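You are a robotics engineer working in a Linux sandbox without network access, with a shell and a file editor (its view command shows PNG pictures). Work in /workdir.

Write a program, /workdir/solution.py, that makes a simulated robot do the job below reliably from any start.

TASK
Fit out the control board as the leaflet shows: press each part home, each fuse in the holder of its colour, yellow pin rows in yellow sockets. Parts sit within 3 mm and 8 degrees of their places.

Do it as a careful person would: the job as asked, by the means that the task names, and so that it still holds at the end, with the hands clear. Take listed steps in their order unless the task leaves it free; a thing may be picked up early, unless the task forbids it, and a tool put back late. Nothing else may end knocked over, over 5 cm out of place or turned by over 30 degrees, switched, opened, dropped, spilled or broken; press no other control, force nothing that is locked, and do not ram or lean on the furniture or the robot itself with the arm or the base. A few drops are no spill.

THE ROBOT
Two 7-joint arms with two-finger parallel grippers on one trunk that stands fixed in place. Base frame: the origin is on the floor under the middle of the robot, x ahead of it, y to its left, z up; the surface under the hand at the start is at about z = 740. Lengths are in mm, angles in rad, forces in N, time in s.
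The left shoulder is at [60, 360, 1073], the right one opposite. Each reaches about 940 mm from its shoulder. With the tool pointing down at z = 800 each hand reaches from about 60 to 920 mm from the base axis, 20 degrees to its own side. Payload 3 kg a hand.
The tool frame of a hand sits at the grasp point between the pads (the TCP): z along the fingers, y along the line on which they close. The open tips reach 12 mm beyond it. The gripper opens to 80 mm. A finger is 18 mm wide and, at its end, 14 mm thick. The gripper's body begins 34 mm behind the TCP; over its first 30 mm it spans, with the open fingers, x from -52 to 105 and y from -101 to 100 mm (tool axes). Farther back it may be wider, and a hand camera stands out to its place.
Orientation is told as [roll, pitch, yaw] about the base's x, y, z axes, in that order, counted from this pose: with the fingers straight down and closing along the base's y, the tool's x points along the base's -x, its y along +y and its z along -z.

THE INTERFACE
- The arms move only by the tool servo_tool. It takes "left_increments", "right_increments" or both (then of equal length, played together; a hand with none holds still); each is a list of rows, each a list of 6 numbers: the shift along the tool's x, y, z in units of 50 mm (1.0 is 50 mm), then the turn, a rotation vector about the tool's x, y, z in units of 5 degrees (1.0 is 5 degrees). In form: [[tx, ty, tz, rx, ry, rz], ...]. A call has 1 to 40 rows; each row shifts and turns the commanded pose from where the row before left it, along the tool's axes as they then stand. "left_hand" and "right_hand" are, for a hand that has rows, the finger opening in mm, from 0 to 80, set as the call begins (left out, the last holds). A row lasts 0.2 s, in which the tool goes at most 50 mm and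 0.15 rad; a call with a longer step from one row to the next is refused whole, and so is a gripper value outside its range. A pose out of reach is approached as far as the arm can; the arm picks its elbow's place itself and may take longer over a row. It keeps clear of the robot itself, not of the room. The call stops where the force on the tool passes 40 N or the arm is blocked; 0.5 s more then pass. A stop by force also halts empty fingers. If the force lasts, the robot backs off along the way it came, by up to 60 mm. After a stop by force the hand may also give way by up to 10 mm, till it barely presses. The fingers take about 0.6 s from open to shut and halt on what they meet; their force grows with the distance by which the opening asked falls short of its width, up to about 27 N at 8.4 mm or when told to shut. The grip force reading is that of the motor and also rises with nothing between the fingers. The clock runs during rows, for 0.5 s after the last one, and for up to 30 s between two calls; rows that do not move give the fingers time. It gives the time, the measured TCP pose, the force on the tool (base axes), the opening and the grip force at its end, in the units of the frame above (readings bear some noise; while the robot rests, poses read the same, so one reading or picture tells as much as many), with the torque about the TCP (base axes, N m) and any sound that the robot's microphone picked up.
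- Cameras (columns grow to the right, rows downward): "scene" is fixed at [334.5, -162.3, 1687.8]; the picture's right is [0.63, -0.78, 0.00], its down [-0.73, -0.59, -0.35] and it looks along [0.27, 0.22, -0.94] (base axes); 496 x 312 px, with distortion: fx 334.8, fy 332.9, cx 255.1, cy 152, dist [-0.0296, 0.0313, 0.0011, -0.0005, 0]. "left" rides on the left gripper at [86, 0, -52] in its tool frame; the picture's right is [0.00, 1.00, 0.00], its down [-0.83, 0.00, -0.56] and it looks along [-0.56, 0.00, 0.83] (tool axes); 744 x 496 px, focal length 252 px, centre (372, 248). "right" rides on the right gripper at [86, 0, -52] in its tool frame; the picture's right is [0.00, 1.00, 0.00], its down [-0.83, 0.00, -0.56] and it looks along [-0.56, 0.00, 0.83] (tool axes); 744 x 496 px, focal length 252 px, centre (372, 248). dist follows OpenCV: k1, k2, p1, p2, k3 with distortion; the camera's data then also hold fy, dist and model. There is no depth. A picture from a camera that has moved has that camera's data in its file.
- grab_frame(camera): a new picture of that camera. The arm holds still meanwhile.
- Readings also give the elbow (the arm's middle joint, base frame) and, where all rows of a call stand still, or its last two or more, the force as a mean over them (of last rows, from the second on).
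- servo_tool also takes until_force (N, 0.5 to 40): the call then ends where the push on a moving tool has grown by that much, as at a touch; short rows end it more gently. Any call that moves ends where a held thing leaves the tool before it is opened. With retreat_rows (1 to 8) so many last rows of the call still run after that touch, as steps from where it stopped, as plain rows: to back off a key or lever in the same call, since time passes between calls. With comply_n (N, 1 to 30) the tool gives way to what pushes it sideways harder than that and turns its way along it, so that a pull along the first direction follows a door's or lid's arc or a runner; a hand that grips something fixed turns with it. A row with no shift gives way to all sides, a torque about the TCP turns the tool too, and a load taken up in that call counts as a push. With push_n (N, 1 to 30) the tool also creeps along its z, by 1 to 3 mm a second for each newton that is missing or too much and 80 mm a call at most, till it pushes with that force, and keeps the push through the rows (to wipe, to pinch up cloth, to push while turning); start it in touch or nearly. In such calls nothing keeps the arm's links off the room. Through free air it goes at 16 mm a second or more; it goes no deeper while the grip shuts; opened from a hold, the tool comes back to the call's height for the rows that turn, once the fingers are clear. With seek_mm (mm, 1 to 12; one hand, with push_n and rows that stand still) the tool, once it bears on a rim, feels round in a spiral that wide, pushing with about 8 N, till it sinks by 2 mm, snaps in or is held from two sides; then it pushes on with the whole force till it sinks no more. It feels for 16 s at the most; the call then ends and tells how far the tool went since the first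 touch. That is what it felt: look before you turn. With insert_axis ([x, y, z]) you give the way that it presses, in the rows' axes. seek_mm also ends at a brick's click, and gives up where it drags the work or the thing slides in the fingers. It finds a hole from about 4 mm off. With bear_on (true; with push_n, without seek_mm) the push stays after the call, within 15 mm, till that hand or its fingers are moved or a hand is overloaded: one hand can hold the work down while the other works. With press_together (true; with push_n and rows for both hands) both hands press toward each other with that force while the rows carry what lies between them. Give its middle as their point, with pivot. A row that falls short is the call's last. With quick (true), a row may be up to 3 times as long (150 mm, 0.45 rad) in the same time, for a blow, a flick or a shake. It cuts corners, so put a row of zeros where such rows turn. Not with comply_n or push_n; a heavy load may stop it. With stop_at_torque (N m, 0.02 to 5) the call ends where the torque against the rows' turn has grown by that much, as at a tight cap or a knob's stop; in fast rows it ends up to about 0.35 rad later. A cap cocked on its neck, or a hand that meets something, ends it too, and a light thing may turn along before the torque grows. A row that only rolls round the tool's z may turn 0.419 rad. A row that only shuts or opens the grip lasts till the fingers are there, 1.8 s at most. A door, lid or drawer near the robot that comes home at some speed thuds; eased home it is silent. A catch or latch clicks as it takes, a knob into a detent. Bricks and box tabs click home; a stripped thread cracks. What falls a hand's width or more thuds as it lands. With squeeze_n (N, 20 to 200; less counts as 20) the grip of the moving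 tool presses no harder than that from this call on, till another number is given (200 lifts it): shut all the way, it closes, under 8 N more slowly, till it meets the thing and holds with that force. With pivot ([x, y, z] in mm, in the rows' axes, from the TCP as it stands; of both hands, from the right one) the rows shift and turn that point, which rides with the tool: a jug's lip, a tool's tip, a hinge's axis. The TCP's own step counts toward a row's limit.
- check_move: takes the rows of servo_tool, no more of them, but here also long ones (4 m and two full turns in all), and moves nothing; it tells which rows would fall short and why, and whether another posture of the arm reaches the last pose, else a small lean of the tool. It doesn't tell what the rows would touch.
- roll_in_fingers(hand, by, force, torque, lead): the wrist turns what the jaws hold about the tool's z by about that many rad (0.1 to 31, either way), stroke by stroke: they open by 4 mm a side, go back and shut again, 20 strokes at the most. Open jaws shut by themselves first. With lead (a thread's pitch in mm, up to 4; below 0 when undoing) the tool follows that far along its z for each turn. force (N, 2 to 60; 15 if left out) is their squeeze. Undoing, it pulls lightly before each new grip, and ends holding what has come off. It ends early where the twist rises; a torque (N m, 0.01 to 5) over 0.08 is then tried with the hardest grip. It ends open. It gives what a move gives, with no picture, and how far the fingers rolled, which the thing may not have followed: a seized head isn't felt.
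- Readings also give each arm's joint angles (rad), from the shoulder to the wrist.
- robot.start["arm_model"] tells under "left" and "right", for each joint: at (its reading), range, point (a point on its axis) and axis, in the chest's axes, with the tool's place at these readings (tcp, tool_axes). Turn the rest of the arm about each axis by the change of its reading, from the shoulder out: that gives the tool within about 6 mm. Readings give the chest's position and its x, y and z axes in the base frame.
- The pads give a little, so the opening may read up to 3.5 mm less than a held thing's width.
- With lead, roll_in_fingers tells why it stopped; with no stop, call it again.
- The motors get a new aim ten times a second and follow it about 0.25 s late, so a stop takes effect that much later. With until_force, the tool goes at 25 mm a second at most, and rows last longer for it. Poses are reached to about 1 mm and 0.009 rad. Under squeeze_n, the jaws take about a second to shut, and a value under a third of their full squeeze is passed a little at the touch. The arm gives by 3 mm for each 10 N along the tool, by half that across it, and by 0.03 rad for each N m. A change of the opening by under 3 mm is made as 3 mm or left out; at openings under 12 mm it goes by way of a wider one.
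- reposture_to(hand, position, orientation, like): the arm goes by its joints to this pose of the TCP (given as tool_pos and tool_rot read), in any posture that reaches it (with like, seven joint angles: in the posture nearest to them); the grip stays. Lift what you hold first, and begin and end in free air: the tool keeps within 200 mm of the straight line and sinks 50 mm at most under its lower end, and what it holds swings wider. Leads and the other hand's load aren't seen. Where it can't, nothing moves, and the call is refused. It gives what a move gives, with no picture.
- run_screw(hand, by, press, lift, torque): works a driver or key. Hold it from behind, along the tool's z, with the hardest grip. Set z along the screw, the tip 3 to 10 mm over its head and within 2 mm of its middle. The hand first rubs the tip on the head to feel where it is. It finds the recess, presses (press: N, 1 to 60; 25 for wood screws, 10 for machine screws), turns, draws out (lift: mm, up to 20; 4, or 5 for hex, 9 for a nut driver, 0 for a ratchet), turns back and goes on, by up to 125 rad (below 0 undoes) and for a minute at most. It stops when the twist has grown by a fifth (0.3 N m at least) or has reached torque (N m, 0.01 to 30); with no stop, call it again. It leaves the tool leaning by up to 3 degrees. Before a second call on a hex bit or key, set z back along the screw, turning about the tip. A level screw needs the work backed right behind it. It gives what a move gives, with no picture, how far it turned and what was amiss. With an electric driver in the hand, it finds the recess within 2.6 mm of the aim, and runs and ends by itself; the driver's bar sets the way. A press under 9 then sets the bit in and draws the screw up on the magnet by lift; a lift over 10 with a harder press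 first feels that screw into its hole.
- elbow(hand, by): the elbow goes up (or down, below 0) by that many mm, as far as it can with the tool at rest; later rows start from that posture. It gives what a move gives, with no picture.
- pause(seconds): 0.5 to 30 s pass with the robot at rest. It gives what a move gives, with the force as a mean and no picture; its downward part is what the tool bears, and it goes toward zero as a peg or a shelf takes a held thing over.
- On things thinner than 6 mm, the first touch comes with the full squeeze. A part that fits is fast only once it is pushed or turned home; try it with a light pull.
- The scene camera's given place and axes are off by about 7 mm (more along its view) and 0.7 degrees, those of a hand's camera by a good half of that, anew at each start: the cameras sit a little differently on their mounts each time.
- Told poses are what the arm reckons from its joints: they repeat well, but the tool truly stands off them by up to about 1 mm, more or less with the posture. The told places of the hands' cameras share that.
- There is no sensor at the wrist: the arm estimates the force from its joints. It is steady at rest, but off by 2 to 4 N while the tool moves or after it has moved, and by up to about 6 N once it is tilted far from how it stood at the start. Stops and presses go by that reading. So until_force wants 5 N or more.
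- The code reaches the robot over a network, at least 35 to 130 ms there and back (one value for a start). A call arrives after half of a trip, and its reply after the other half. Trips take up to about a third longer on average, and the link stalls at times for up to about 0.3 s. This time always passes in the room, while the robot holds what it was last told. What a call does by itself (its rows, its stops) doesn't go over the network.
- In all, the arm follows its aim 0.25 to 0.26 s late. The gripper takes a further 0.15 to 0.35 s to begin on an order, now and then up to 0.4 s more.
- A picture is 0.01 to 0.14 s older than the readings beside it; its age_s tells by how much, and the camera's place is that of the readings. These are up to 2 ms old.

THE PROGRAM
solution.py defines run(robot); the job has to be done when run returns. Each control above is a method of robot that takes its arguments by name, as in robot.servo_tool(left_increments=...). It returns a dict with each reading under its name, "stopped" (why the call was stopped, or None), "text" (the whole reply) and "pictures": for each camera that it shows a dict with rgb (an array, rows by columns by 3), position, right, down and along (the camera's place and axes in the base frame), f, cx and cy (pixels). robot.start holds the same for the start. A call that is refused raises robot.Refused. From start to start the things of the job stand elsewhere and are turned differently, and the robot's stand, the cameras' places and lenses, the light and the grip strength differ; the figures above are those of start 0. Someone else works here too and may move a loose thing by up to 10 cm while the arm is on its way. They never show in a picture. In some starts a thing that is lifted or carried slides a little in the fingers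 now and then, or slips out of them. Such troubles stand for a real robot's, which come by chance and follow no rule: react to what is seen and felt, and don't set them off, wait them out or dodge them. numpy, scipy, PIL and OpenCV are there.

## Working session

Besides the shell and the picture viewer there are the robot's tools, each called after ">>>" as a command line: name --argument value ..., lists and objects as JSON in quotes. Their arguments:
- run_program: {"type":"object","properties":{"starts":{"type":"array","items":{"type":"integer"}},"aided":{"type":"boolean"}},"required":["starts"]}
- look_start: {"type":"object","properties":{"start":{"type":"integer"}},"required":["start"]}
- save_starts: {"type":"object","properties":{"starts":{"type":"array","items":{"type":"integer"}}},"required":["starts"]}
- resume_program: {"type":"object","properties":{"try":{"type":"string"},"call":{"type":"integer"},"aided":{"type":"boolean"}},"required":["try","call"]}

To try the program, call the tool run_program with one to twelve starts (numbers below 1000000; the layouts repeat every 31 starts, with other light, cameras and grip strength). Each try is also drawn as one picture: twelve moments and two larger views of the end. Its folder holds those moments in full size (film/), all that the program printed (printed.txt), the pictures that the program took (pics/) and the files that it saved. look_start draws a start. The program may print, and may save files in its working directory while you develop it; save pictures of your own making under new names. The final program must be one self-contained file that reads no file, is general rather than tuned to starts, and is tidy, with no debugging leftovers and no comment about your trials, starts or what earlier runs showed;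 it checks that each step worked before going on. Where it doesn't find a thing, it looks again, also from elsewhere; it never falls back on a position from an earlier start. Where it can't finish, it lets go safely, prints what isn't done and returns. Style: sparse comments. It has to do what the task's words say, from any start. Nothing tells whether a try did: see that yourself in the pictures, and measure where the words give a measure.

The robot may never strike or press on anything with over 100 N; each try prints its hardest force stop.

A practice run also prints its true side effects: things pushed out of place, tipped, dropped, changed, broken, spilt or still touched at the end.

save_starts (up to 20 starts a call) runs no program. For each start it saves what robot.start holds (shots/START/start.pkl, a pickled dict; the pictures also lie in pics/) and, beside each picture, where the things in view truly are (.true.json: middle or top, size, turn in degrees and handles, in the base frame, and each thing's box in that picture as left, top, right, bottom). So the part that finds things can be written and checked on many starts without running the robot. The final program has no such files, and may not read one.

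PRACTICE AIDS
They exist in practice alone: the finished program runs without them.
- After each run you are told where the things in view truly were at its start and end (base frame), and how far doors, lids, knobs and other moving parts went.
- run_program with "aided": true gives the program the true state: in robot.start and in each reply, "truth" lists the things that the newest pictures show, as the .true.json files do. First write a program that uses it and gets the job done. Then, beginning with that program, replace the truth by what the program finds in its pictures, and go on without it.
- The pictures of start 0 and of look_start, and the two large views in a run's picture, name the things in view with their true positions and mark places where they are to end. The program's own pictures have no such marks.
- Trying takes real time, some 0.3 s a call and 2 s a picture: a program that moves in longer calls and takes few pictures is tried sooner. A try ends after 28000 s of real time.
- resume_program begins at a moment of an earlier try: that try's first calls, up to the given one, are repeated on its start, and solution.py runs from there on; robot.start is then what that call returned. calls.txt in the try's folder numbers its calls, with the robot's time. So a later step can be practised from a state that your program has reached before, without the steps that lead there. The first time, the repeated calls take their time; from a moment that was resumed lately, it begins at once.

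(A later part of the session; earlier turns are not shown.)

```bash
cd /workdir && cat src/70_finder.py src/75_routes.py src/80_handling.py
```

```text
class Finder(Bench):
    """Finds the loose parts and how they lie."""

    def missing(self):
        """The kinds of which not all parts are accounted for."""
        known = [part.kind.name for part in self.loose + list(self.seated.values()) + [h.held for h in self.hands] if part]
        wanted = [name for name, _, _ in SEATS]
        return [kind for name, kind in KINDS.items() if known.count(name) < wanted.count(name)]

    def chart(self, views):
        """Plans of what is not yet explained; notes the leaflet and large things on the way."""
        signs, plan = evidence(views, self.board, self.things())
        foot = find_leaflet(signs["any"]) if self.foot is None else inv(self.board) @ self.foot
        paper = np.zeros(plan.shape[:2], bool)
        if foot is not None:
            self.foot, across = self.board @ foot, apply(inv(foot), plan)
            paper = (across[..., 1] > -8) & (abs(across[..., 0]) < 215 + across[..., 1])
        heaps, spans = find_heaps(signs["any"] * ~paper)
        if self.clutter is None:
            self.clutter = [Boxes.spanning(span).at(self.board) for span in spans]
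        self.set_board(self.board)
        return {hue: layer * ~(paper | heaps) for hue, layer in signs.items()}, plan

    def close_views(self, at):
        """Two near views of a spot, from different sides."""
        views = []
        for hand in sorted(self.hands, key=lambda hand: hand.side * (self.board[1, 3] - at[1])):
            self.clear_away(hand.other, at)
            if hand.width < 70 and not hand.held:
                hand.grip(80)
            views += filter(None, [self.glance(hand, at, 105, yaw, 26) for yaw in (-45, 45)])
            if len(views) > 1:
                break
        return views

    def oddness(self, kind, poses):
        boxes = kind.boxes.at(poses)
        return np.maximum(-boxes.gap(FLOORS.at(self.board)), boxes.gap(self.scenery()))

    def identify(self, kinds, views, at):
        """The part of one of these kinds that some views show at a spot, if any."""
        if not views:
            return None
        things = self.things()
        guesses = [guess for kind in kinds for guess in shortlist(kind, views, things, self.board, at)]
        things += kit_piece(self.board, at)
        part = right_way_round(recognise(guesses, views, things, self.oddness)[0], views, things)[0]
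        return settled(part, self.board) if plain_to_see(part, views[:2], things) else None

    def search(self, views):
        """Looks closely at whatever the views hint at, coloured things first, till all parts are found."""
        tried = []
        for hues, least in ((list(HUES), 0.1), (list(HUES), 0.06), (["any"], 0.25), (["any"], 0.13)):
            if not self.missing():
                break
            signs, plan = self.chart(views)
            self.unknown = [apply(self.board, spot) for spot in peaks(signs["any"], plan, 0.45)]
            spots = [(hue, apply(self.board, thickest(signs[hue], plan, spot, 17)[0]))
                     for hue in hues for spot in peaks(signs[hue], plan, least, 22 if hue == "any" else 13)]
            for hue, at in sorted(spots, key=lambda spot: spot[1][1] * (len(hues) > 1)):
                kinds = [kind for kind in self.missing() if hue in (kind.hue, "any")]
                near = [part.middle for part in self.loose if hue in (part.kind.hue, "any")]
                near += [place for sort, place in tried if sort == hue]
                if kinds and all(norm((at - place)[:2]) > 12 for place in near):
                    tried.append((hue, at))
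                    close = self.close_views(at)
                    views = views + close
                    part = self.identify(kinds, best_views(close, at) + best_views(views[:-len(close) or None], at), at)
                    if part:
                        self.loose.append(part)
                        self.unknown = [place for place in self.unknown if norm((place - part.middle)[:2]) > 22]
        self.unknown = []

    def survey(self):
        self.search([view for hand in self.hands[::-1] for view in self.sweep(hand)])

    def look_for(self, kind, at):
        """Finds a part again: where it should be, then round there, then all over the bench."""
        at = np.r_[at[:2], self.board[2, 3] + floor_under(apply(inv(self.board), at)) + 6]
        views = self.close_views(at)
        part = self.identify([kind], best_views(views, at), at)
        if part:
            self.loose.append(part)
            return
        hand = self.hands[int(at[1] < self.board[1, 3])]
        self.clear_away(hand.other, at)
        self.search(views + [view for view in (self.glance(hand, at, 210, yaw, 12) for yaw in (-40, 40)) if view])
        if kind in self.missing():
            self.survey()


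# ---------------------------------------------------------------- planning a part's way to its seat

HANDOVER, DETOUR = 2.0, 40.0
TABLE_EDGE = 280


class Planner(Finder):
    """Chooses grasps, and places for the hands to meet."""

    def within_reach(self, hand, grasps, obstacles):
        if not len(grasps):
            return grasps
        first, number = grasps.bearings()
        return grasps.dearer(self.postures(hand, grasps.pose[first], obstacles)[1][number])

    def at_seat(self, hand, grasps, k, both_ways=False):
        """Those of some grasps, in the part's frame, with which a hand can put the part into a seat."""
        obstacles, found = self.scenery(), grasps[:0]
        for twin in KINDS[SEATS[k][0]].twins:
            seat = self.seat(k) @ twin
            roomy = with_room(grasps.moved(seat), obstacles, both_ways)
            found += self.within_reach(hand, roomy.dearer(6 * (1 + roomy.pose[:, 2, 2])), obstacles).moved(inv(seat))
        return found

    def untried(self, grasps):
        """Grasps in the base frame, made dearer where they are like those tried before."""
        for tool in self.tried:
            near = norm(grasps.pose[:, :3, 3] - tool[:3, 3], axis=1) < 25
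            grasps = grasps.dearer(near * (3 + 8 * (abs(grasps.pose[:, :3, 1] @ tool[:3, 1]) > 0.9)))
        return grasps

    def routes(self, part, k, ends):
        """Ways to pick a part up, as (cost, hand, grasp, whether that does for more than carrying)."""
        obstacles, ways = self.scenery(part), []
        roomy = self.untried(with_room(part.kind.grasps.moved(part.pose), obstacles))
        for hand in self.hands:
            picks = self.within_reach(hand, roomy, obstacles).moved(inv(part.pose))
            if not len(picks):
                continue
            ways.append((picks.cost.min() + DETOUR, hand, picks[picks.cost.argmin()], False))
            direct = self.at_seat(hand, picks, k)
            if len(direct):
                same = abs(picks.pose - direct.pose[direct.cost.argmin()]).max((1, 2)).argmin()
                ways.append((direct.cost.min(), hand, picks[same], True))
            ways += [(cost + HANDOVER, hand, picks[i], True) for cost, i, _ in couples(picks, ends[hand.other], 2)]
        if all(way[0] > DETOUR + 8 for way in ways):
            roomy = self.untried(with_room(rough_grasps(part.kind, part.pose), obstacles))
            for hand in self.hands:
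                picks = self.within_reach(hand, roomy, obstacles).moved(inv(part.pose))
                ways += [(picks.cost[n] + DETOUR + 4, hand, picks[n], False) for n in np.argsort(picks.cost)[:1]]
        return sorted(ways, key=lambda way: way[0])

    def pairings(self, hand, tools, others, cost):
        """The best of many pairs of poses that the two arms can take at once: its number and the two postures."""
        scenery, hint = self.scenery(), cost + np.random.default_rng(0).random(len(cost)) * 3
        keep = np.argsort(hint)[:min(np.isfinite(hint).sum(), 900)]
        keep = keep[(PALM.at(tools[keep]) + PALM.at(others[keep])).gap(scenery) > 25][:120] if len(keep) else keep
        if not len(keep):
            return []
        mine, effort = self.postures(hand, tools[keep], scenery)
        its, more = self.postures(hand.other, others[keep], scenery)
        arms = hand.chain.links(mine), hand.other.chain.links(its)
        room = np.minimum((arms[0] + PALM.at(tools[keep])).gap(arms[1]), arms[0].gap(PALM.at(others[keep])))
        total = np.where(room > 20, cost[keep] + effort + more, np.inf)
        return [(keep[n], mine[n], its[n]) for n in np.argsort(total)[:4] if total[n] < np.inf]

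    def meetings(self, hand, links, costs):
        """Places for both hands, the best first, with the other tool at one of some poses in this tool's frame.

        Each is the pose's number, this tool's pose and the two postures."""
        spots = [(x, y, TABLE + z) for x, y in ((440, 0), (500, 0), (470, 70), (470, -70)) for z in (70, 120, 180, 240)]
        turns = [turn(z=yaw) @ turn(x=tip) @ turn(y=roll)
                 for yaw, tip, roll in product((-35, 0, 35), (-25, 0, 25), range(0, 360, 30))]
        places = np.array([shift(*spot) @ turned for spot in spots for turned in turns])
        tools = np.concatenate([places @ align((0, 0, 1) - link[:3, 2], (0, -hand.side, 0)) for link in links])
        number = np.repeat(np.arange(len(links)), len(places))
        others = tools @ np.array(links)[number]
        rise = np.maximum(tools[:, 2, 2], others[:, 2, 2])
        cost = np.array(costs)[number] + (tools[:, 2, 3] - TABLE) / 80 + np.where(rise < 0.3, np.maximum(rise, -0.2), np.inf)
        return [(number[n], tools[n], mine, its) for n, mine, its in self.pairings(hand, tools, others, cost)]

    def showings(self, hand):
        """Poses and postures of both hands in which both cameras see a held part, at right angles, against bare table."""
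        middle = np.array([0, 0, 12])
        own = unit(hand.mount[:3, 3] - middle)
        places = np.array([shift(x, y, TABLE + z) @ turn(z=yaw) for x, y, z, yaw in product(
            (380, 430, 480), (-60, 60), (95, 125, 160), range(0, 360, 20))])
        holder, tools, others, spots = PALM + finger_boxes(30) + LUMP.at(shift(z=10)), [], [], []
        for side, ahead, roll in product((-1, 1), (0.3, 0.5), range(0, 360, 30)):
            way = unit((0, side, 0) + ahead * np.cross(own, (0, 1, 0)))
            link = shift(*middle + 105 * way) @ align((0, 0, 1), -way) @ turn(z=roll) @ turn(x=-18) @ inv(hand.other.mount)
            if (PALM + finger_boxes(0, 80)).at(link).gap(holder) > SWING_ROOM:
                tools.append(places @ align(own + way, (0, 0, 1)) @ shift(*-middle))
                others.append(tools[-1] @ link)
                rays = np.array([own, way]) @ tools[-1][:, :3, :3].transpose(0, 2, 1)
                spots.append(places[:, None, :3, 3] - rays * (places[:, 2:3, 3:] - TABLE) / rays[..., 2:])
        tools, others, spots = np.concatenate(tools), np.concatenate(others), np.concatenate(spots)
        bare = np.minimum(-110 - apply(inv(self.board), spots)[..., 1], spots[..., 0] - TABLE_EDGE).min(1)
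        cost = np.maximum(70 - bare, 0) / 8 + (tools[:, 2, 3] - TABLE) / 60
        for poses, side in ((tools, hand.side), (others, -hand.side)):
            cost += 3 * np.maximum(poses[:, 1, 2] * side + 0.2, 0) + 3 * np.maximum(-poses[:, 0, 2] - 0.2, 0)
        return [(tools[n], mine, others[n], its) for n, mine, its in self.pairings(hand, tools, others, cost)]

    def bring_together(self, hand, tool, mine, other, its):
        """Takes both hands to their poses, in an order in which they do not block each other."""
        moves = [(hand, tool, mine), (hand.other, other, its)]
        gaps = [(one.body(pose) + one.chain.links(q)[0]).gap(
            one.other.body(one.other.pose) + one.other.chain.links(one.other.joints)[0], 60) for one, pose, q in moves]
        if max(gaps) < 40:
            self.park(hand.other)
        for move in moves[::-1] if gaps[0] < 40 <= gaps[1] else moves:
            self.travel(*move)


# ---------------------------------------------------------------- handling a part

def held_patches(kind, views, pose, step, things=()):
    points = apply(pose, kind.shape.verts)
    patches = [Patch(view, kind.shape, points, 2 + 4 * step, step, 3, [*things, *view.things], strict=0.2) for view in views]
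    return [patch for patch in patches if not patch.empty]


def sharpness(patches, pose):
    """By what share the misfit grows, at the least, when the shape is drawn 1.5 mm aside in every view."""
    here = sum(patch.compare(pose, False)[0] for patch in patches)
    aside = [sum(patch.compare(shift(*patch.view.pose[:3, axis] * way) @ pose, False)[0] for patch in patches)
             for axis in (0, 1) for way in (1.5, -1.5)]
    return min(aside) / max(here, 1) - 1


def refit_held(part, views, start, degrees, mm, steps=(2, 1)):
    """A held part as some views show it, the holder's first; it may be so far off about and along the tool's axes."""
    tool, spring = views[0].tool, stiffness(degrees, mm)
    if len(views) == 1:
        sight = unit(part.middle - apply(inv(tool), views[0].pose[:3, 3]))
        spring[3:, 3:] += np.outer(sight, sight) / 0.2 ** 2
    link, pose = carry(inv(part.pose) @ shift(*part.middle)), tool @ start
    for step in steps:
        patches = held_patches(part.kind, views, pose, step)
        pose = fit(patches, pose, (tool @ part.pose, link.T @ spring @ link), 0.15 * (len(views) - 1))[0]
    return Part(part.kind, inv(tool) @ pose, sharpness(patches, pose))


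def measure_held(part, views):
    """The same, with a wider search where the part is not quite as it was thought to be."""
    seen = refit_held(part, views, part.pose, (1, 3, 1), (2, 0.4, 2))
    if seen.gain < 0.15 or max(np.divide(part.kind.differ(seen.pose, part.pose), (2, 5))) > 1:
        middle, loose = shift(*part.middle), ((8, 20, 8), (5, 1, 5))
        starts = [middle @ shift(x, 0, z) @ turn(y=tilt) @ inv(middle) @ part.pose
                  for x, z in ((0, 0), (0, 4), (4, 0), (-4, 0), (0, -4)) for tilt in (0, -20, 20)]
        best = max((refit_held(part, views, start, *loose, (3, 2)) for start in starts), key=lambda guess: guess.gain)
        best = refit_held(part, views, best.pose, *loose, (1,))
        trace("loose", best.gain, seen.gain)
        seen = best if best.gain > 1.2 * seen.gain + 0.02 else seen
    return seen


def both_views(hand):
    """What the holder's camera and the other hand's see of a held part."""
    own, other = hand.look(), hand.other.look(settled=True)
    other.things += own.things
    return [own, other]


class Handler(Planner):
    """Picks parts up, measures how they sit in the fingers, passes them on and puts them down."""

    def take(self, hand, part, grasp, target):
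        """Notes that the fingers have shut on a part, for which they were aimed at a target."""
        off = (inv(hand.pose) @ target)[:3, 3] * (1, 0, 1)
        hand.held, hand.span = Part(part.kind, shift(*off) @ inv(grasp.pose), part.gain), hand.width + 1

    def pick(self, hand, part, grasp):
        kind, opening = part.kind, grasp.width + 2 * grasp.play
        self.clear_away(hand.other, part.middle)
        hand.grip(opening)
        self.travel(hand, part.pose @ grasp.pose @ shift(z=-STANDOFF))
        view, things = hand.look(), self.things(part) + kit_piece(self.board, part.middle)
        seen = refine(part, [view], things, held_still(kind, part.pose, (1, 1, 4), (2.5, 2.5, 0.3)), 0)
        trace("hover", seen.middle - part.middle, part.gain, seen.gain, views=[view], things=[(kind.shape, seen.pose)])
        self.loose.remove(part)
        if not plain_to_see(seen, [view], things) or kind.differ(seen.pose, part.pose)[0] > 4:
            raise Lost(kind, part.middle)
        target = seen.pose @ grasp.pose
        deeper = 2.5 * (finger_boxes(grasp.width).at(target).gap(FLOORS.at(self.board)) < 2)
        hand.move(target @ shift(z=6 - STANDOFF))
        there = hand.touch(target @ shift(z=deeper), 2.5 + deeper) < 2.5 + deeper
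        trace("down", dg(log(inv(target) @ hand.pose)), deeper, hand.force)
        if there:
            hand.grip(0)
        trace("grip", hand.width, grasp.width)
        if not there or hand.width < min(grasp.width / 2, 7):
            self.tried.append(target)
            hand.grip(opening)
            hand.move(target @ shift(z=-STANDOFF))
            raise Lost(kind, part.middle)
        self.take(hand, part, grasp, target)
        hand.move(shift(z=45) @ hand.pose)

    def show(self, hand):
        """Holds a part where both cameras see it."""
        for places in (lambda: hand.showings, lambda: self.showings(hand)):
            hand.showings = places()
            for place in hand.showings:
                try:
                    return self.bring_together(hand, *place)
                except NoWay as why:
                    trace("no showing", why)
        raise NoWay("the hands find no place to look at the part")

    def gauge(self, hand):
        """Measures how a part sits in the fingers, and which way round."""
        self.show(hand)
        part, views = hand.held, both_views(hand)
        seen = measure_held(part, views)
        if len(part.kind.twins) == 1:
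            poses = views[0].tool @ seen.pose, views[0].tool @ seen.pose @ turn(z=180)
            patches = held_patches(part.kind, views, poses[0], 1)
            kept, turned = (fit(patches, pose, held_still(part.kind, pose, 1, 0.4), 0.15, 5)[1] for pose in poses)
            trace("way round", turned / kept)
            if turned < 0.95 * kept:
                seen = measure_held(Part(part.kind, seen.pose @ turn(z=180)), views)
        trace("gauge", hand.name, seen.middle - part.middle, dg(log(seen.pose @ inv(part.pose)))[:3], seen.gain,
              views=views, things=[(part.kind.shape, views[0].tool @ seen.pose)])
        hand.held = seen
        if seen.gain < 0.03:
            raise NoWay("it is not plain how the part is held")

    def meet(self, giver, takes, costs):
        """Brings the hands together for one of some grasps; gives that grasp."""
        taker, links = giver.other, giver.held.pose @ takes.pose
        for n, tool, mine, its in self.meetings(giver, links, costs):
            try:
                near = tool @ links[n] @ shift(z=-STANDOFF - 10)
                self.bring_together(giver, tool, mine, near, taker.chain.solve(near[None], its[None])[0][0])
                taker.grip(takes.width[n] + 2 * takes.play[n])
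                return takes[n]
            except NoWay as why:
                trace("no meeting", why)
        raise NoWay("the hands find no place to meet")

    def pass_over(self, giver, ends):
        """Hands the part to the other hand, in one of the given grasps; gives the hand that has it then."""
        taker, part, giving = giver.other, giver.held, Grasps.of(giver)
        pairs = couples(giving, ends)
        if not pairs:
            raise NoWay("the other hand cannot take the part")
        takes, plays = ends[[j for _, _, j in pairs]], np.array([2.5, 3.5, 5.0])
        holder = (PALM + finger_boxes(giver.width)).at(giving.pose[0])
        takes.play = plays[np.argmax([np.minimum(takes.fingers(play).gap(holder), 0.6 * play) for play in plays], 0)]
        grasp = self.meet(giver, takes, [cost for cost, _, _ in pairs])
        views = both_views(giver)
        seen = refit_held(part, views, part.pose, 0.7, (1.5, 0.3, 1.5))
        trace("spot", seen.middle - part.middle, seen.gain, "grasp", grasp.pose[:3, 3], grasp.pose[:3, 2], grasp.width, grasp.play,
              pairs[0][0], views=views, things=[(part.kind.shape, views[0].tool @ seen.pose)])
        if norm(seen.middle - part.middle) > 1.5:
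            return giver
        target = giver.pose @ between(part.pose, seen.pose, 0.5) @ grasp.pose
        taker.move(target @ shift(z=6 - STANDOFF))
        there = taker.touch(target, 2) < 2
        if there:
            taker.grip(0)
        trace("taken", dg(log(inv(target) @ taker.pose)), taker.width, taker.force, giver.force)
        if not there or not -3.5 < taker.width - grasp.width < 1.5:
            taker.grip(grasp.width + 2 * grasp.play)
            taker.move(target @ shift(z=-STANDOFF - 10))
            return giver
        self.take(taker, part, grasp, target)
        giver.release(2.5)
        giver.move(giver.pose @ shift(z=-STANDOFF - 15))
        return taker

    def free_spot(self):
        """A clear place on the table before the kit board."""
        spots = apply(self.board, list(product(range(-200, 201, 40), (-165, -200), (TABLE_TOP,))))
        crowd = [sum(max(90 - norm((spot - part.middle)[:2]), 0) for part in self.loose) for spot in spots]
        return spots[np.argmin(np.array(crowd) + norm(spots[:, :2] - (470, 0), axis=1) / 10)]

    def put_down(self, hand):
        """Lays the held part on the free table, and looks how it lies."""
        part, kind, spot = hand.held, hand.held.kind, self.free_spot()
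        rests = [kind.lying(turn(z=yaw) @ rest @ twin, spot, spot[2])
                 for rest in kind.rests for twin in kind.twins for yaw in range(0, 360, 30)]
        tools = np.array(rests) @ inv(part.pose)
        drop = np.maximum(0.3 - finger_boxes(hand.span, hand.span + 8).at(tools).gap(FLOORS.at(self.board)), 0)
        tools[:, 2, 3] += drop
        costs = drop + 5 * (1 + tools[:, 2, 2]) + 0.4 * np.array([apply(rest, kind.weight)[2] - spot[2] for rest in rests])
        costs[(PALM.at(tools).gap(self.scenery()) < 6) | (tools[:, 2, 2] > -0.6)] = np.inf
        self.clear_away(hand.other, spot)
        n = self.choose(hand, shift(z=35) @ tools, costs)
        if n is None:
            raise NoWay("there is no way to put the part down")
        hand.touch(shift(z=-4) @ tools[n], 12)
        trace("laid", (hand.pose - tools[n])[:3, 3], drop[n])
        hand.release(4)
        hand.move(hand.pose @ shift(z=-STANDOFF - 10))
        self.look_for(kind, spot)
```

```bash
cd /workdir && cat src/85_seating.py src/90_job.py dev/rec.py dev/main.py dev/common.py tr.py pics.py pushes.py
```

```text
# ---------------------------------------------------------------- seating a part

FILLED = [Shape(prisms + PARTS[name]) for name, prisms, _ in SEATS]
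PUSH = 30.0
AIMS = (0, 0), (0.7, 0.5), (-0.7, -0.5), (-0.5, 0.7), (0.5, -0.7)


class Fitter(Handler):
    """Presses parts home and checks them."""

    def marks(self):
        return [(FILLED[k] if k in self.seated else shape, lead) for k, (shape, lead) in enumerate(MARKS)]

    def sight_board(self, view):
        """The board as this view has it; if it has been pushed, the parts that lie on the kit have gone along."""
        board, _, gain = fit_board(view, self.board, self.marks(), doubt=((0.1, 0.1, 1), (3, 3, 0.5)))
        trace("board", dg(log(inv(self.board) @ board)), round(gain, 2), sharpness(board_patches(view, board, self.marks()), board))
        step = log(inv(self.board) @ board) * (0, 0, 1, 1, 1, 0)
        moved = self.board @ exp(step * (0.7 if norm(step[3:]) > 1 else 0.3))
        for part in self.loose:
            if floor_under(apply(inv(self.board), part.middle)) == KIT_TOP:
                part.pose = moved @ inv(self.board) @ part.pose
        self.set_board(moved)
        return board

    def hover(self, hand, k):
        """Holds the part over its seat; gives the seat's pose, or None if the part has slid on the way."""
        part, twins = hand.held, hand.held.kind.twins
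        self.park(hand.other)
        tools = np.array([self.seat(k) @ twin @ inv(part.pose) for twin in twins])
        n = self.choose(hand, shift(z=35) @ tools, np.where(PALM.at(tools).gap(self.scenery()) > 4, 0, np.inf))
        if n is None:
            raise NoWay("the part cannot be brought to its seat")
        view = hand.look()
        seen = refit_held(part, [view], part.pose, 0.7, (2, 0.3, 2))
        trace("check", seen.middle - part.middle, dg(log(seen.pose @ inv(part.pose)))[:3], seen.gain,
              views=[view], things=[(part.kind.shape, view.tool @ seen.pose)])
        view.things.append((part.kind.shape, view.tool @ seen.pose))
        seat = self.sight_board(view) @ MARKS[k][1]
        trace("seat", views=[view], things=[(MARKS[k][0], seat)], at=seat[:3, 3])
        if norm(seen.middle - part.middle) < 1:
            return seat @ twins[n]

    @staticmethod
    def feel_in(hand, seat):
        """Presses the part into its socket; while it only bears on the rim, other aims are tried."""
        part, rim, hand.snapped = hand.held, hand.held.kind.pins, False

        def where():
            return (inv(seat) @ hand.pose @ part.pose)[:3, 3]

        for aim in AIMS:
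            for height in (7, 3, 5, 3, 5, 3):
                hand.move(seat @ shift(*aim, rim + height) @ inv(part.pose))
                if height == 3 and norm(where()[:2] - aim) < 0.35:
                    break
            above = where()
            hand.touch(seat @ shift(*aim, -1) @ inv(part.pose), rim + 3.5)
            touched = where()
            for _ in range(3):
                height = where()[2]
                hand.push(PUSH)
                if hand.snapped or where()[2] > height - 0.6:
                    break
            trace("push", aim, above, touched, where(), hand.force, hand.snapped, hand.width)
            if hand.snapped:
                return
            hand.push(1)
            trace("eased", where(), hand.force)
            if where()[2] < rim - 2:
                return
            hand.move(seat @ shift(*where()[:2], rim + 6) @ inv(part.pose))

    def comes_free(self, hand, k):
        """Lifts the part off, unless the board comes along: then it is in its socket, and is set back."""
        low = hand.pose
        hand.move(shift(z=4) @ low)
        view = hand.look()
        view.things.append((hand.held.kind.shape, view.tool @ hand.held.pose))
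        board = fit_board(view, self.board @ shift(z=2), self.marks(), doubt=((2, 2, 1), (1, 1, 5)))[0]
        risen = (inv(self.seat(k)) @ board @ MARKS[k][1])[2, 3]
        trace("risen", risen, dg(log(inv(self.board) @ board)), views=[view], things=[(MARKS[k][0], board @ MARKS[k][1])])
        hand.move(low if risen > 1.8 else shift(z=35) @ low)
        return risen <= 1.8

    def let_go(self, hand):
        grasp, plays = Grasps.of(hand).moved(hand.pose @ hand.held.pose), np.array([2, 3, 4])
        hand.release(plays[np.argmax([min(grasp.fingers(play).gap(self.scenery())[0] + 1, play) for play in plays])])
        hand.move(hand.pose @ shift(z=-STANDOFF))

    def press(self, hand, k):
        """Presses on a part in its socket with the shut fingers."""
        part = self.seated.pop(k)
        self.set_board(self.board)
        top = self.seat(k) @ shift(z=part.kind.top + PAD_TIP)
        tools = np.array([top @ turn(z=yaw) @ DOWN @ shift(x, y) for yaw in range(0, 360, 45) for x in (0, -3, 3) for y in (0, -4, 4)])
        room = hand.body(tools, 0).gap(self.scenery(), 4)
        self.seated[k] = part
        self.set_board(self.board)
        hand.grip(0)
        costs = np.where(room > 0.5, 4 - room + norm(tools[:, :3, 3] - top[:3, 3], axis=1) / 2, np.inf)
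        n = self.choose(hand, shift(z=35) @ tools, costs)
        if n is not None:
            hand.touch(shift(z=-2) @ tools[n], part.kind.pins + 4)
            for force in (PUSH, PUSH, 1):
                hand.push(force)
                trace("pressed", (hand.pose - tools[n])[:3, 3], hand.force, hand.snapped)
            hand.move(shift(z=35) @ tools[n])

    def insert(self, hand, k):
        """Tells whether the part has gone into its seat; if not, it is still held."""
        part, seat = hand.held, self.hover(hand, k)
        if seat is None:
            return False
        self.feel_in(hand, seat)
        if not hand.snapped and self.comes_free(hand, k):
            return False
        self.let_go(hand)
        self.seated[k] = part
        self.set_board(self.board)
        if not hand.snapped:
            self.press(hand, k)
        return True


# ---------------------------------------------------------------- the job

ATTEMPTS = 6


class Job(Fitter):
    def fetch(self, k, ends):
        """Picks up the easiest of the parts for a seat; gives the hand and whether the grasp does for more than carrying."""
        kind = KINDS[SEATS[k][0]]
        if not any(part.kind is kind for part in self.loose):
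            self.survey()
        ways = [(part, *way) for part in self.loose if part.kind is kind for way in self.routes(part, k, ends)[:1]]
        if not ways:
            raise NoWay(f"there is no {kind.name} to be had")
        part, cost, hand, grasp, sound = min(ways, key=lambda way: way[1])
        trace("route", k, kind.name, cost, hand.name, part.middle.round(), np.degrees(np.arccos(part.pose[2, 2].clip(-1, 1))), sound)
        self.pick(hand, part, grasp)
        return hand, sound

    def deliver(self, hand, k, ends):
        for _ in range(6):
            self.gauge(hand)
            if not len(self.at_seat(hand, Grasps.of(hand), k)):
                hand = self.pass_over(hand, ends[hand.other])
            elif self.insert(hand, k):
                return
        raise Trouble("the part does not go in")

    def back_off(self):
        for hand in self.hands:
            if hand.body(hand.pose).gap(self.surroundings(hand)) < SWING_ROOM:
                hand.slide(shift(z=15) @ hand.pose @ shift(z=-25))

    def fit_out(self, k):
        kind, lost = KINDS[SEATS[k][0]], None
        for _ in range(ATTEMPTS):
            try:
                self.back_off()
                for hand in self.hands:
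                    if hand.held:
                        self.put_down(hand)
                if lost:
                    self.look_for(lost.kind, lost.at)
                lost, ends = None, {hand: self.at_seat(hand, kind.grasps, k, True) for hand in self.hands}
                hand, sound = self.fetch(k, ends)
                if sound:
                    return self.deliver(hand, k, ends)
            except Trouble as why:
                trace("TROUBLE", why)
                lost = why if isinstance(why, Lost) else None


import pickle, time, os, sys
np.set_printoptions(precision=2, suppress=True, linewidth=170, legacy='1.25')
NAME={'stepper driver':'driver','radio module':'radio','display module':'display','red blade fuse':'red fuse','blue blade fuse':'blue fuse','heater relay':'relay','terminal plug':'plug'}
def dg(v):return np.r_[np.degrees(v[:3]),v[3:6]]


def note(*a):
    with open('trace.txt', 'a') as f: print(*a, file=f)


class Recorder:
    def __init__(s, robot):
        s.r = robot; s.start = robot.start; s.Refused = robot.Refused; s.n = 0; s.truth = robot.start.get('truth'); s.last = robot.start

    def __getattr__(s, name):
        if name.startswith('__'): raise AttributeError(name)
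        def f(**k):
            s.n += 1
            try: r = getattr(s.r, name)(**k)
            except s.Refused as e:
                s.n -= 1
                with open('log.txt', 'a') as f: f.write(f'-- REFUSED {name} {e}\n')
                raise
            with open('log.txt', 'a') as f:
                short = {a: (np.round(np.sum(v, 0) * (50, 50, 50, 5, 5, 5), 2).tolist(), len(v)) if 'incr' in a else np.round(v, 2).tolist() if isinstance(v, list) else v for a, v in k.items()}
                f.write(f'## {s.n} {name} {short}\n' + r['text'] + '\n')
            if r.get('stopped') and 'until_force' not in k or 'heard' in r['text'] and 'snap' not in r['text']: note(s.n, '!!', name, r.get('stopped'), [l for l in r['text'].splitlines() if 'heard' in l])
            s.truth = r.get('truth') or s.truth; s.last = r
            return r
        return f


def checkpoint(b, name):
    class P(pickle.Pickler):
        def persistent_id(s, o):
            if isinstance(o, Recorder): return 'R'
            if isinstance(o, Kind): return 'K' + o.name
            if isinstance(o, type) and globals().get(o.__name__) is o and o.__module__ == Kind.__module__: return 'G' + o.__name__
    with open(name + '.pkl', 'wb') as f: P(f, 2).dump([(type(o), o.__dict__) for o in [b]][0] if 0 else b)


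def restore(R, path):
    class U(pickle.Unpickler):
        def persistent_load(s, i): return R if i == 'R' else KINDS[i[1:]] if i[0] == 'K' else globals()[i[1:]]
    b = U(open(path, 'rb')).load()
    b.hands[0].readings.update(R.start)
    for h in b.hands: h.__dict__.setdefault('showings', [])
    return b


def picture(views, things, name, at, size=70, sc=4):
    out = []
    for v in views:
        u = v.project(at).astype(int); lo = u - size
        im = np.pad(v.image, ((300, 300), (300, 300), (0, 0)))[lo[1] + 300:lo[1] + 300 + 2 * size, lo[0] + 300:lo[0] + 300 + 2 * size]
        if im.shape[:2] != (2 * size,) * 2: continue
        im = cv2.resize(np.clip(255 * (np.maximum(im, 0) / 255) ** .8, 0, 255).astype('u1')[..., ::-1], None, fx=sc, fy=sc, interpolation=cv2.INTER_CUBIC)
        for shape, pose in things:
            uv = (v.project(apply(pose, shape.verts)) - lo) * sc - .5; eye = apply(inv(pose), v.pose[:3, 3])
            lab = np.zeros(im.shape[:2], np.uint16)
            for k in shape.order(eye): cv2.fillConvexPoly(lab, uv[shape.faces[k]].round().astype('i4'), int(k) + 1)
            e = np.zeros(lab.shape, bool); e[1:] |= lab[1:] != lab[:-1]; e[:, 1:] |= lab[:, 1:] != lab[:, :-1]
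            im[e] = im[e] * .45 + np.array([140, 0, 140])
        out.append(im)
    if out: cv2.imwrite(name + '.png', np.hstack(out))


TRACE = {'n': 0, 'R': None, 'pics': True}


def trace(tag, *a, views=None, things=(), at=None):
    R = TRACE['R']; n = R.n if R else 0; err = []; t = None
    if R and R.truth and views and tag not in ('seat', 'risen'):
        shape, pose = things[0]; c = apply(pose, shape.centre) - TRACE.get('off', 0)
        t = min((t for t in R.truth if t['name'] in NAME), key=lambda t: norm(t['centre'] - c), default=None)
        if t and norm(t['centre'] - c) < 15:
            d = t['centre'] - c; s = unit(c - views[0].pose[:3, 3]); y = views[0].pose[:3, 0]
            err = ['| true', np.round([d @ s, d @ y, d @ np.cross(s, y)], 1), round(t['tilt'] - np.degrees(np.arccos(pose[2, 2].clip(-1, 1))), 1)]
    note(n, tag, *[round(float(x), 2) if isinstance(x, (float, np.floating)) else x for x in a], *err)
    if views and TRACE['pics']:
        at = apply(things[0][1], things[0][0].centre) if at is None else at
        if tag != 'prior': picture(views, things, f'p{n:04d}_{tag}', at, 60, 3)
        kind = [k for k, v in KINDS.items() if v.shape is things[0][0]]
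        with open(f'v{n:04d}_{tag}.pkl', 'wb') as f:
            pickle.dump(dict(views=[dict(im=v.image.astype('f2') if tag not in ('prior', 'seat') else None, pose=v.pose, f=v.focal, blur=v.blur, tool=v.tool, width=v.width) for v in views],
                             poses=[p for _, p in things], kind=kind, truth=t, off=TRACE.get('off'), args=[x for x in a if not isinstance(x, Exception)]), f)


def resume(robot, path, n):
    R = TRACE['R'] = Recorder(robot); R.n = n
    return R, restore(R, path)
def report(R,b,k):
    c=apply(b.seat(k),KINDS[SEATS[k][0]].shape.centre)
    note('==',k,SEATS[k][0],k in b.seated,[(np.round(t['centre']-c,1).tolist(),t['yaw'],t['tilt']) for t in R.truth or [] if t['name'] in NAME and norm(t['centre']-c)<12],'ck',R.n)
def go(R,b,stop=12):
    for k in range(stop):
        if k in b.seated:continue
        t0=time.time();b.fit_out(k);report(R,b,k);checkpoint(b,f'ck{R.n}');note('real',round(time.time()-t0))
def run(robot):
    if CK:
        R,b=resume(robot,CK,int(CK.split('ck')[-1][:-4]))
        if not b.loose and not b.seated:b.survey();checkpoint(b,f'ck{R.n}');note('surveyed',R.n,len(b.loose))
    else:
        R=TRACE['R']=Recorder(robot);b=Job(R);b.prepare();checkpoint(b,f'ck{R.n}');b.survey();checkpoint(b,f'ck{R.n}');note('surveyed',R.n,len(b.loose))
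    go(R,b,STOP);print('seated',sorted(b.seated))
import pickle,time,sys,glob,os,re
from multiprocessing import Pool
for _f in sorted(glob.glob('/workdir/src/*.py')):exec(compile(open(_f).read(),_f,'exec'))
np.set_printoptions(precision=2,suppress=True,linewidth=170)
def dg(v):return np.r_[np.degrees(v[:3]),v[3:6]]
def show(ps,pose,sc=3):
    out=[]
    for p in ps:
        if p.empty:continue
        p.compare(pose)
        if p.area<3:continue
        im=p.image;m=p.miss.reshape(im.shape)
        out.append(cv2.resize(np.clip(np.vstack([im,im-m,128+2*m]),0,255).astype('u1')[...,::-1],None,fx=sc,fy=sc,interpolation=cv2.INTER_CUBIC))
    return hcat(out)
def hcat(out):
    h=max(o.shape[0] for o in out)
    return np.hstack([np.pad(o,((0,h-len(o)),(0,2),(0,0))) for o in out])
def vcat(out):
    h=max(o.shape[1] for o in out)
    return np.vstack([np.pad(o,((0,2),(0,h-o.shape[1]),(0,0))) for o in out])
NAME={'stepper driver':'driver','radio module':'radio','display module':'display','red blade fuse':'red fuse','blue blade fuse':'blue fuse','heater relay':'relay','terminal plug':'plug'}
MODELS='/workdir/src/15_models.py'
def literals(text,a,b):
    i,j=text.index(a),text.index(b)
    return [m for m in re.finditer(r'(?<![\w.])\d+\.\d+',text) if i<=m.start()<j and m.group() not in('2.54','6.35','8.89','16.51')]
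def tune(a,b,cost,refit,rounds=5,h=.3,skip=()):
    """tunes the float literals of the models file between the texts a and b"""
    global _one
    text=open(MODELS).read();ms=[m for k,m in enumerate(literals(text,a,b)) if k not in skip];x=np.array([float(m.group()) for m in ms]);x0=x.copy()
    def made(x):
        t=text
        for m,v in list(zip(ms,x))[::-1]:t=t[:m.start()]+(repr(round(float(v),2)) if v>=0 else '(%r)'%round(float(v),2))+t[m.end():]
        return t
    def _one(k):
        c=[]
        for e in(-h,h):
            y=x.copy();y[k]+=e;exec(made(y),globals());c.append(cost())
        cur=c[0]+c[1]-2*c0
        return np.clip((c[0]-c[1])/2/cur*h,-.6,.6) if cur>0 else .4*np.sign(c[0]-c[1])*(abs(c[0]-c[1])>1e-3*c0)
    for it in range(rounds):
        exec(made(x),globals());refit();c0=cost();print(round(c0),end=' ',flush=True)
        with Pool(2) as pool:x=x+.7*np.array(pool.map(_one,range(len(x))))
    exec(made(x),globals());refit();open(MODELS,'w').write(made(x));print(round(cost()),[(a,round(float(b),2)) for a,b in zip(x0.tolist(),x) if abs(a-b)>.08])
exec(open('/workdir/dev/rec.py').read())
import json
def ck(run,name):
    class R:start={}
    return restore(R,f'/workdir/runs/{run}/{name}.pkl')
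def shot(run,n,b,width):
    f=glob.glob(f'/workdir/runs/{run}/pics/{n:03d}_*.png')[0];d=json.load(open(f[:-3]+'json'));h=b.hands['right' in f]
    d['rgb']=cv2.imread(f)[...,::-1];h.readings[h.name+'_gripper_width']=width
    return h.look(d)
import sys,glob,re
run=glob.glob(f'/workdir/runs/{sys.argv[1]}*{sys.argv[2]}')
run=[r for r in run if r.endswith('start'+sys.argv[2])][0]
lo,hi=(int(x) for x in sys.argv[3:5]) if len(sys.argv)>4 else (0,99999)
tags=sys.argv[5].split(',') if len(sys.argv)>5 else None
n=0
for l in open(run+'/trace.txt'):
    w=l.split()
    if w and w[0].isdigit():n=int(w[0])
    if lo<=n<=hi and w and (w[0]=='==' or w[0]!='real' and len(w)>1 and (w[1] in tags if tags else w[1] not in('seat','way'))):print(re.sub(r'\[ +','[',re.sub(' +',' ',l.rstrip()))[:200])
import sys,glob,cv2,numpy as np
# pics.py RUN start:lo[-hi][:tags] ...
ims=[]
for a in sys.argv[2:]:
    s,r,*tags=a.split(':');lo,hi=(list(map(int,r.split('-')))*2)[:2] if '-' not in r else map(int,r.split('-'))
    for f in sorted(glob.glob(f'/workdir/runs/{sys.argv[1]}_start{s}/p[0-9]*.png')):
        n=f.split('/')[-1]
        if lo<=int(n[1:5])<=hi and (not tags or n[6:-4] in tags[0].split(',')):
            im=cv2.imread(f);im=cv2.resize(im,None,fx=.8,fy=.8,interpolation=cv2.INTER_AREA);cv2.putText(im,s+':'+n[1:-4],(4,14),0,.5,(0,255,255),1);ims.append(im)
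rows=[[]]
for im in ims:
    if sum(i.shape[1] for i in rows[-1])+im.shape[1]>1450:rows.append([])
    rows[-1].append(im)
rows=[np.hstack([np.pad(i,((0,max(len(j) for j in r)-len(i)),(0,0),(0,0))) for i in r]) for r in rows];w=max(r.shape[1] for r in rows)
cv2.imwrite('/workdir/v/a.png',np.vstack([np.pad(r,((0,2),(0,w-r.shape[1]),(0,0))) for r in rows]))
import sys,glob,re,collections
out=collections.defaultdict(list)
for run in sorted(glob.glob(f'/workdir/runs/{sys.argv[1]}_*')):
    k=None;cur=None
    for l in open(run+'/trace.txt'):
        w=l.split()
        if len(w)>2 and w[1]=='route':k=int(w[2])
        if len(w)>1 and w[1]=='check':cur=[run.split('start')[1]+':'+w[0]];out[k].append(cur)
        if len(w)>1 and w[1]=='push':
            v=[[float(x) for x in g.split()] for g in re.findall(r'\[(.*?)\]',l)]
            cur.append(('OK(%.1f,%.1f)'%tuple(v[2][:2]) if 'True' in l else 'x%.0f/%.0f'%(v[1][2],v[2][2])))
for k in sorted(out):print(k,' | '.join(' '.join(c) for c in out[k]))
```

```bash
cd /workdir && for s in 7; do python3 tr.py 032 $s 0 99999 route,TROUBLE,hover,'!!' | cut -c1-150 | head -90; done
```

```text
199 route 0 driver 17.07 left [790. 108. 761.] 105.15 True
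205 hover [-0.18 0.13 -0.14] 0.59 0.33 | true [0.2 -0.1 0.5] 0.4
== 0 driver True [([0.3, 0.3, 1.3], -90.0, 0)] ck 248
249 route 1 driver 18.66 left [751. 225. 761.] 105.15 True
254 hover [-0.69 0.2 -0.18] 0.56 0.56 | true [-0.1 -0.1 0.3] 0.6
259 TROUBLE the driver is no longer at [751. 225. 761.]
268 route 1 driver 20.45 left [791. 288. 761.] 105.15 True
273 hover [-0.1 0.61 0.01] 0.59 -0.15 | true [0.3 0.6 0.4] -0.6
273 TROUBLE the driver is no longer at [791. 288. 761.]
282 route 1 driver 20.32 left [791. 288. 761.] 105.15 True
287 hover [-0.41 0.71 0.01] 0.48 -0.05 | true [0.4 0. 0.4] -0.2
287 TROUBLE the driver is no longer at [791. 288. 761.]
295 route 1 driver 20.46 left [791. 288. 761.] 105.15 True
300 hover [-0.47 0.57 0.06] 0.47 -0.03 | true [0.3 0.2 0.3] -0.5
300 TROUBLE the driver is no longer at [791. 288. 761.]
309 route 1 driver 20.53 left [791. 288. 761.] 105.15 True
314 hover [-0.2 0.68 -0.09] 0.47 -0.08 | true [0.1 -0.1 0.3] -0.1
314 TROUBLE the driver is no longer at [791. 288. 761.]
323 route 1 driver 20.33 left [791. 288. 761.] 105.15 True
328 hover [-0.25 0.31 0.01] 0.47 -0.08 | true [0. -0.1 0.1] -0.3
328 TROUBLE the driver is no longer at [791. 288. 761.]
== 1 driver False [] ck 328
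328 route 2 driver 29.33 left [751. 225. 761.] 105.15 True
333 hover [0.14 -0.72 -0.29] 0.62 0.53 | true [-0.1 0.3 0.3] -0.5
== 2 driver True [([0.0, -0.7, 1.3], -90.0, 0)] ck 378
379 route 3 driver 46.86 left [866. 61. 749.] 105.59 False
384 hover [-0.01 -0.33 -0.08] 0.47 0.66 | true [-0.7 -0.1 -0. ] -0.1
401 route 3 driver 12.29 right [505. 20. 749.] 105.59 True
406 hover [0.48 -0.21 -0.11] 0.36 0.7 | true [-0.3 0.1 0.9] 0.4
== 3 driver True [([-0.1, -0.6, 0.3], -91.0, 0)] ck 447
448 route 4 radio 49.68 left [922. 277. 746.] 0.0 False
453 hover [-0.88 -0.05 -0.23] 0.07 0.29 | true [-1.4 -0. -0.6] -0.5
471 route 4 radio 5.84 right [506. 20. 746.] 0.0 True
475 hover [-0.52 0.16 -0.17] 0.57 0.48 | true [-1.4 0.1 0.5] -1.6
== 4 radio True [([-0.1, -0.4, 1.9], -90.0, 3)] ck 501
502 route 5 red fuse 51.78 left [831. 224. 742.] 90.0 False
507 hover [-0.81 0.48 -0. ] 0.82 0.86 | true [1. 0.1 0.5] -2.7
524 route 5 red fuse 16.72 right [509. 20. 742.] 90.0 True
528 hover [1.05 0.28 -0.02] 0.92 0.85 | true [0.9 -0.3 0.6] -2.3
== 5 red fuse True [([-0.5, -0.5, 1.2], 90.0, 0)] ck 572
573 route 6 blue fuse 16.32 right [698. -224. 742.] 90.0 True
580 hover [-0.34 -0.45 -0.15] 0.54 0.67 | true [5. -0.2 4.8] -4.6
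711 TROUBLE the part does not go in
723 route 6 blue fuse 10.72 right [508. 16. 749.] 180.0 True
727 hover [-1.04 -1.08 -0.04] 0.79 0.8 | true [0.9 0.2 2. ] 0.4
== 6 blue fuse True [([-0.6, 0.1, 1.2], 90.0, 0)] ck 771
772 route 7 relay 10.3 right [762. -238. 751.] 90.0 True
778 hover [0.6 0.44 -0.23] 0.32 -0.25 | true [0. -0.6 0.3] -0.4
778 TROUBLE the relay is no longer at [762. -238. 751.]
786 route 7 relay 10.89 right [762. -238. 751.] 90.0 True
791 hover [0.31 0.65 -0.15] 0.2 -0.22 | true [0.3 -0.2 0.4] -0.1
791 TROUBLE the relay is no longer at [762. -238. 751.]
799 route 7 relay 10.9 right [762. -238. 751.] 90.0 True
804 hover [0.61 0.4 -0.27] 0.22 -0.29 | true [0. -0.5 0.3] -0.3
804 TROUBLE the relay is no longer at [762. -238. 751.]
812 route 7 relay 10.9 right [762. -238. 751.] 90.0 True
817 hover [0.22 0.75 -0.13] 0.21 -0.26 | true [0.3 -0.1 0.4] -0.1
817 TROUBLE the relay is no longer at [762. -238. 751.]
825 route 7 relay 10.9 right [762. -238. 751.] 90.0 True
830 hover [0.27 0.72 -0.13] 0.22 -0.21 | true [0.2 -0.2 0.3] -0.3
830 TROUBLE the relay is no longer at [762. -238. 751.]
838 route 7 relay 10.91 right [762. -238. 751.] 90.0 True
843 hover [0.62 0.51 -0.26] 0.22 -0.2 | true [0.2 -0.5 0.4] -0.1
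843 TROUBLE the relay is no longer at [762. -238. 751.]
== 7 relay False [] ck 843
843 route 8 display 5.34 right [763. -71. 761.] 0.0 True
848 hover [-0.44 -1.21 -0.34] 0.66 0.69 | true [-2.1 0.6 0.3] 0.5
== 8 display True [([-0.3, 1.2, 1.2], -91.0, 0)] ck 872
873 route 9 plug 11.34 right [575. -36. 751.] 180.0 True
877 hover [-1.86 -0.61 -0.11] 0.72 0.74 | true [1.4 0.7 1.8] 1.0
== 9 plug True [([-0.2, 0.1, 1.1], -89.0, 0)] ck 936
937 route 10 plug 13.07 right [726. -176. 760.] 88.01 True
943 hover [-2.04 -1.31 -0.1 ] 0.85 0.75 | true [0.8 0.4 0.9] 1.7
== 10 plug True [([-0.1, -0.0, 1.1], -89.0, 0)] ck 989
990 route 11 plug 14.16 right [615. -81. 760.] 88.01 True
996 hover [0.08 -0.85 -0.01] 0.84 0.77 | true [0.6 0.2 0.6] 2.0
== 11 plug True [([-0.9, -0.0, 1.1], -89.0, 0)] ck 1043
```

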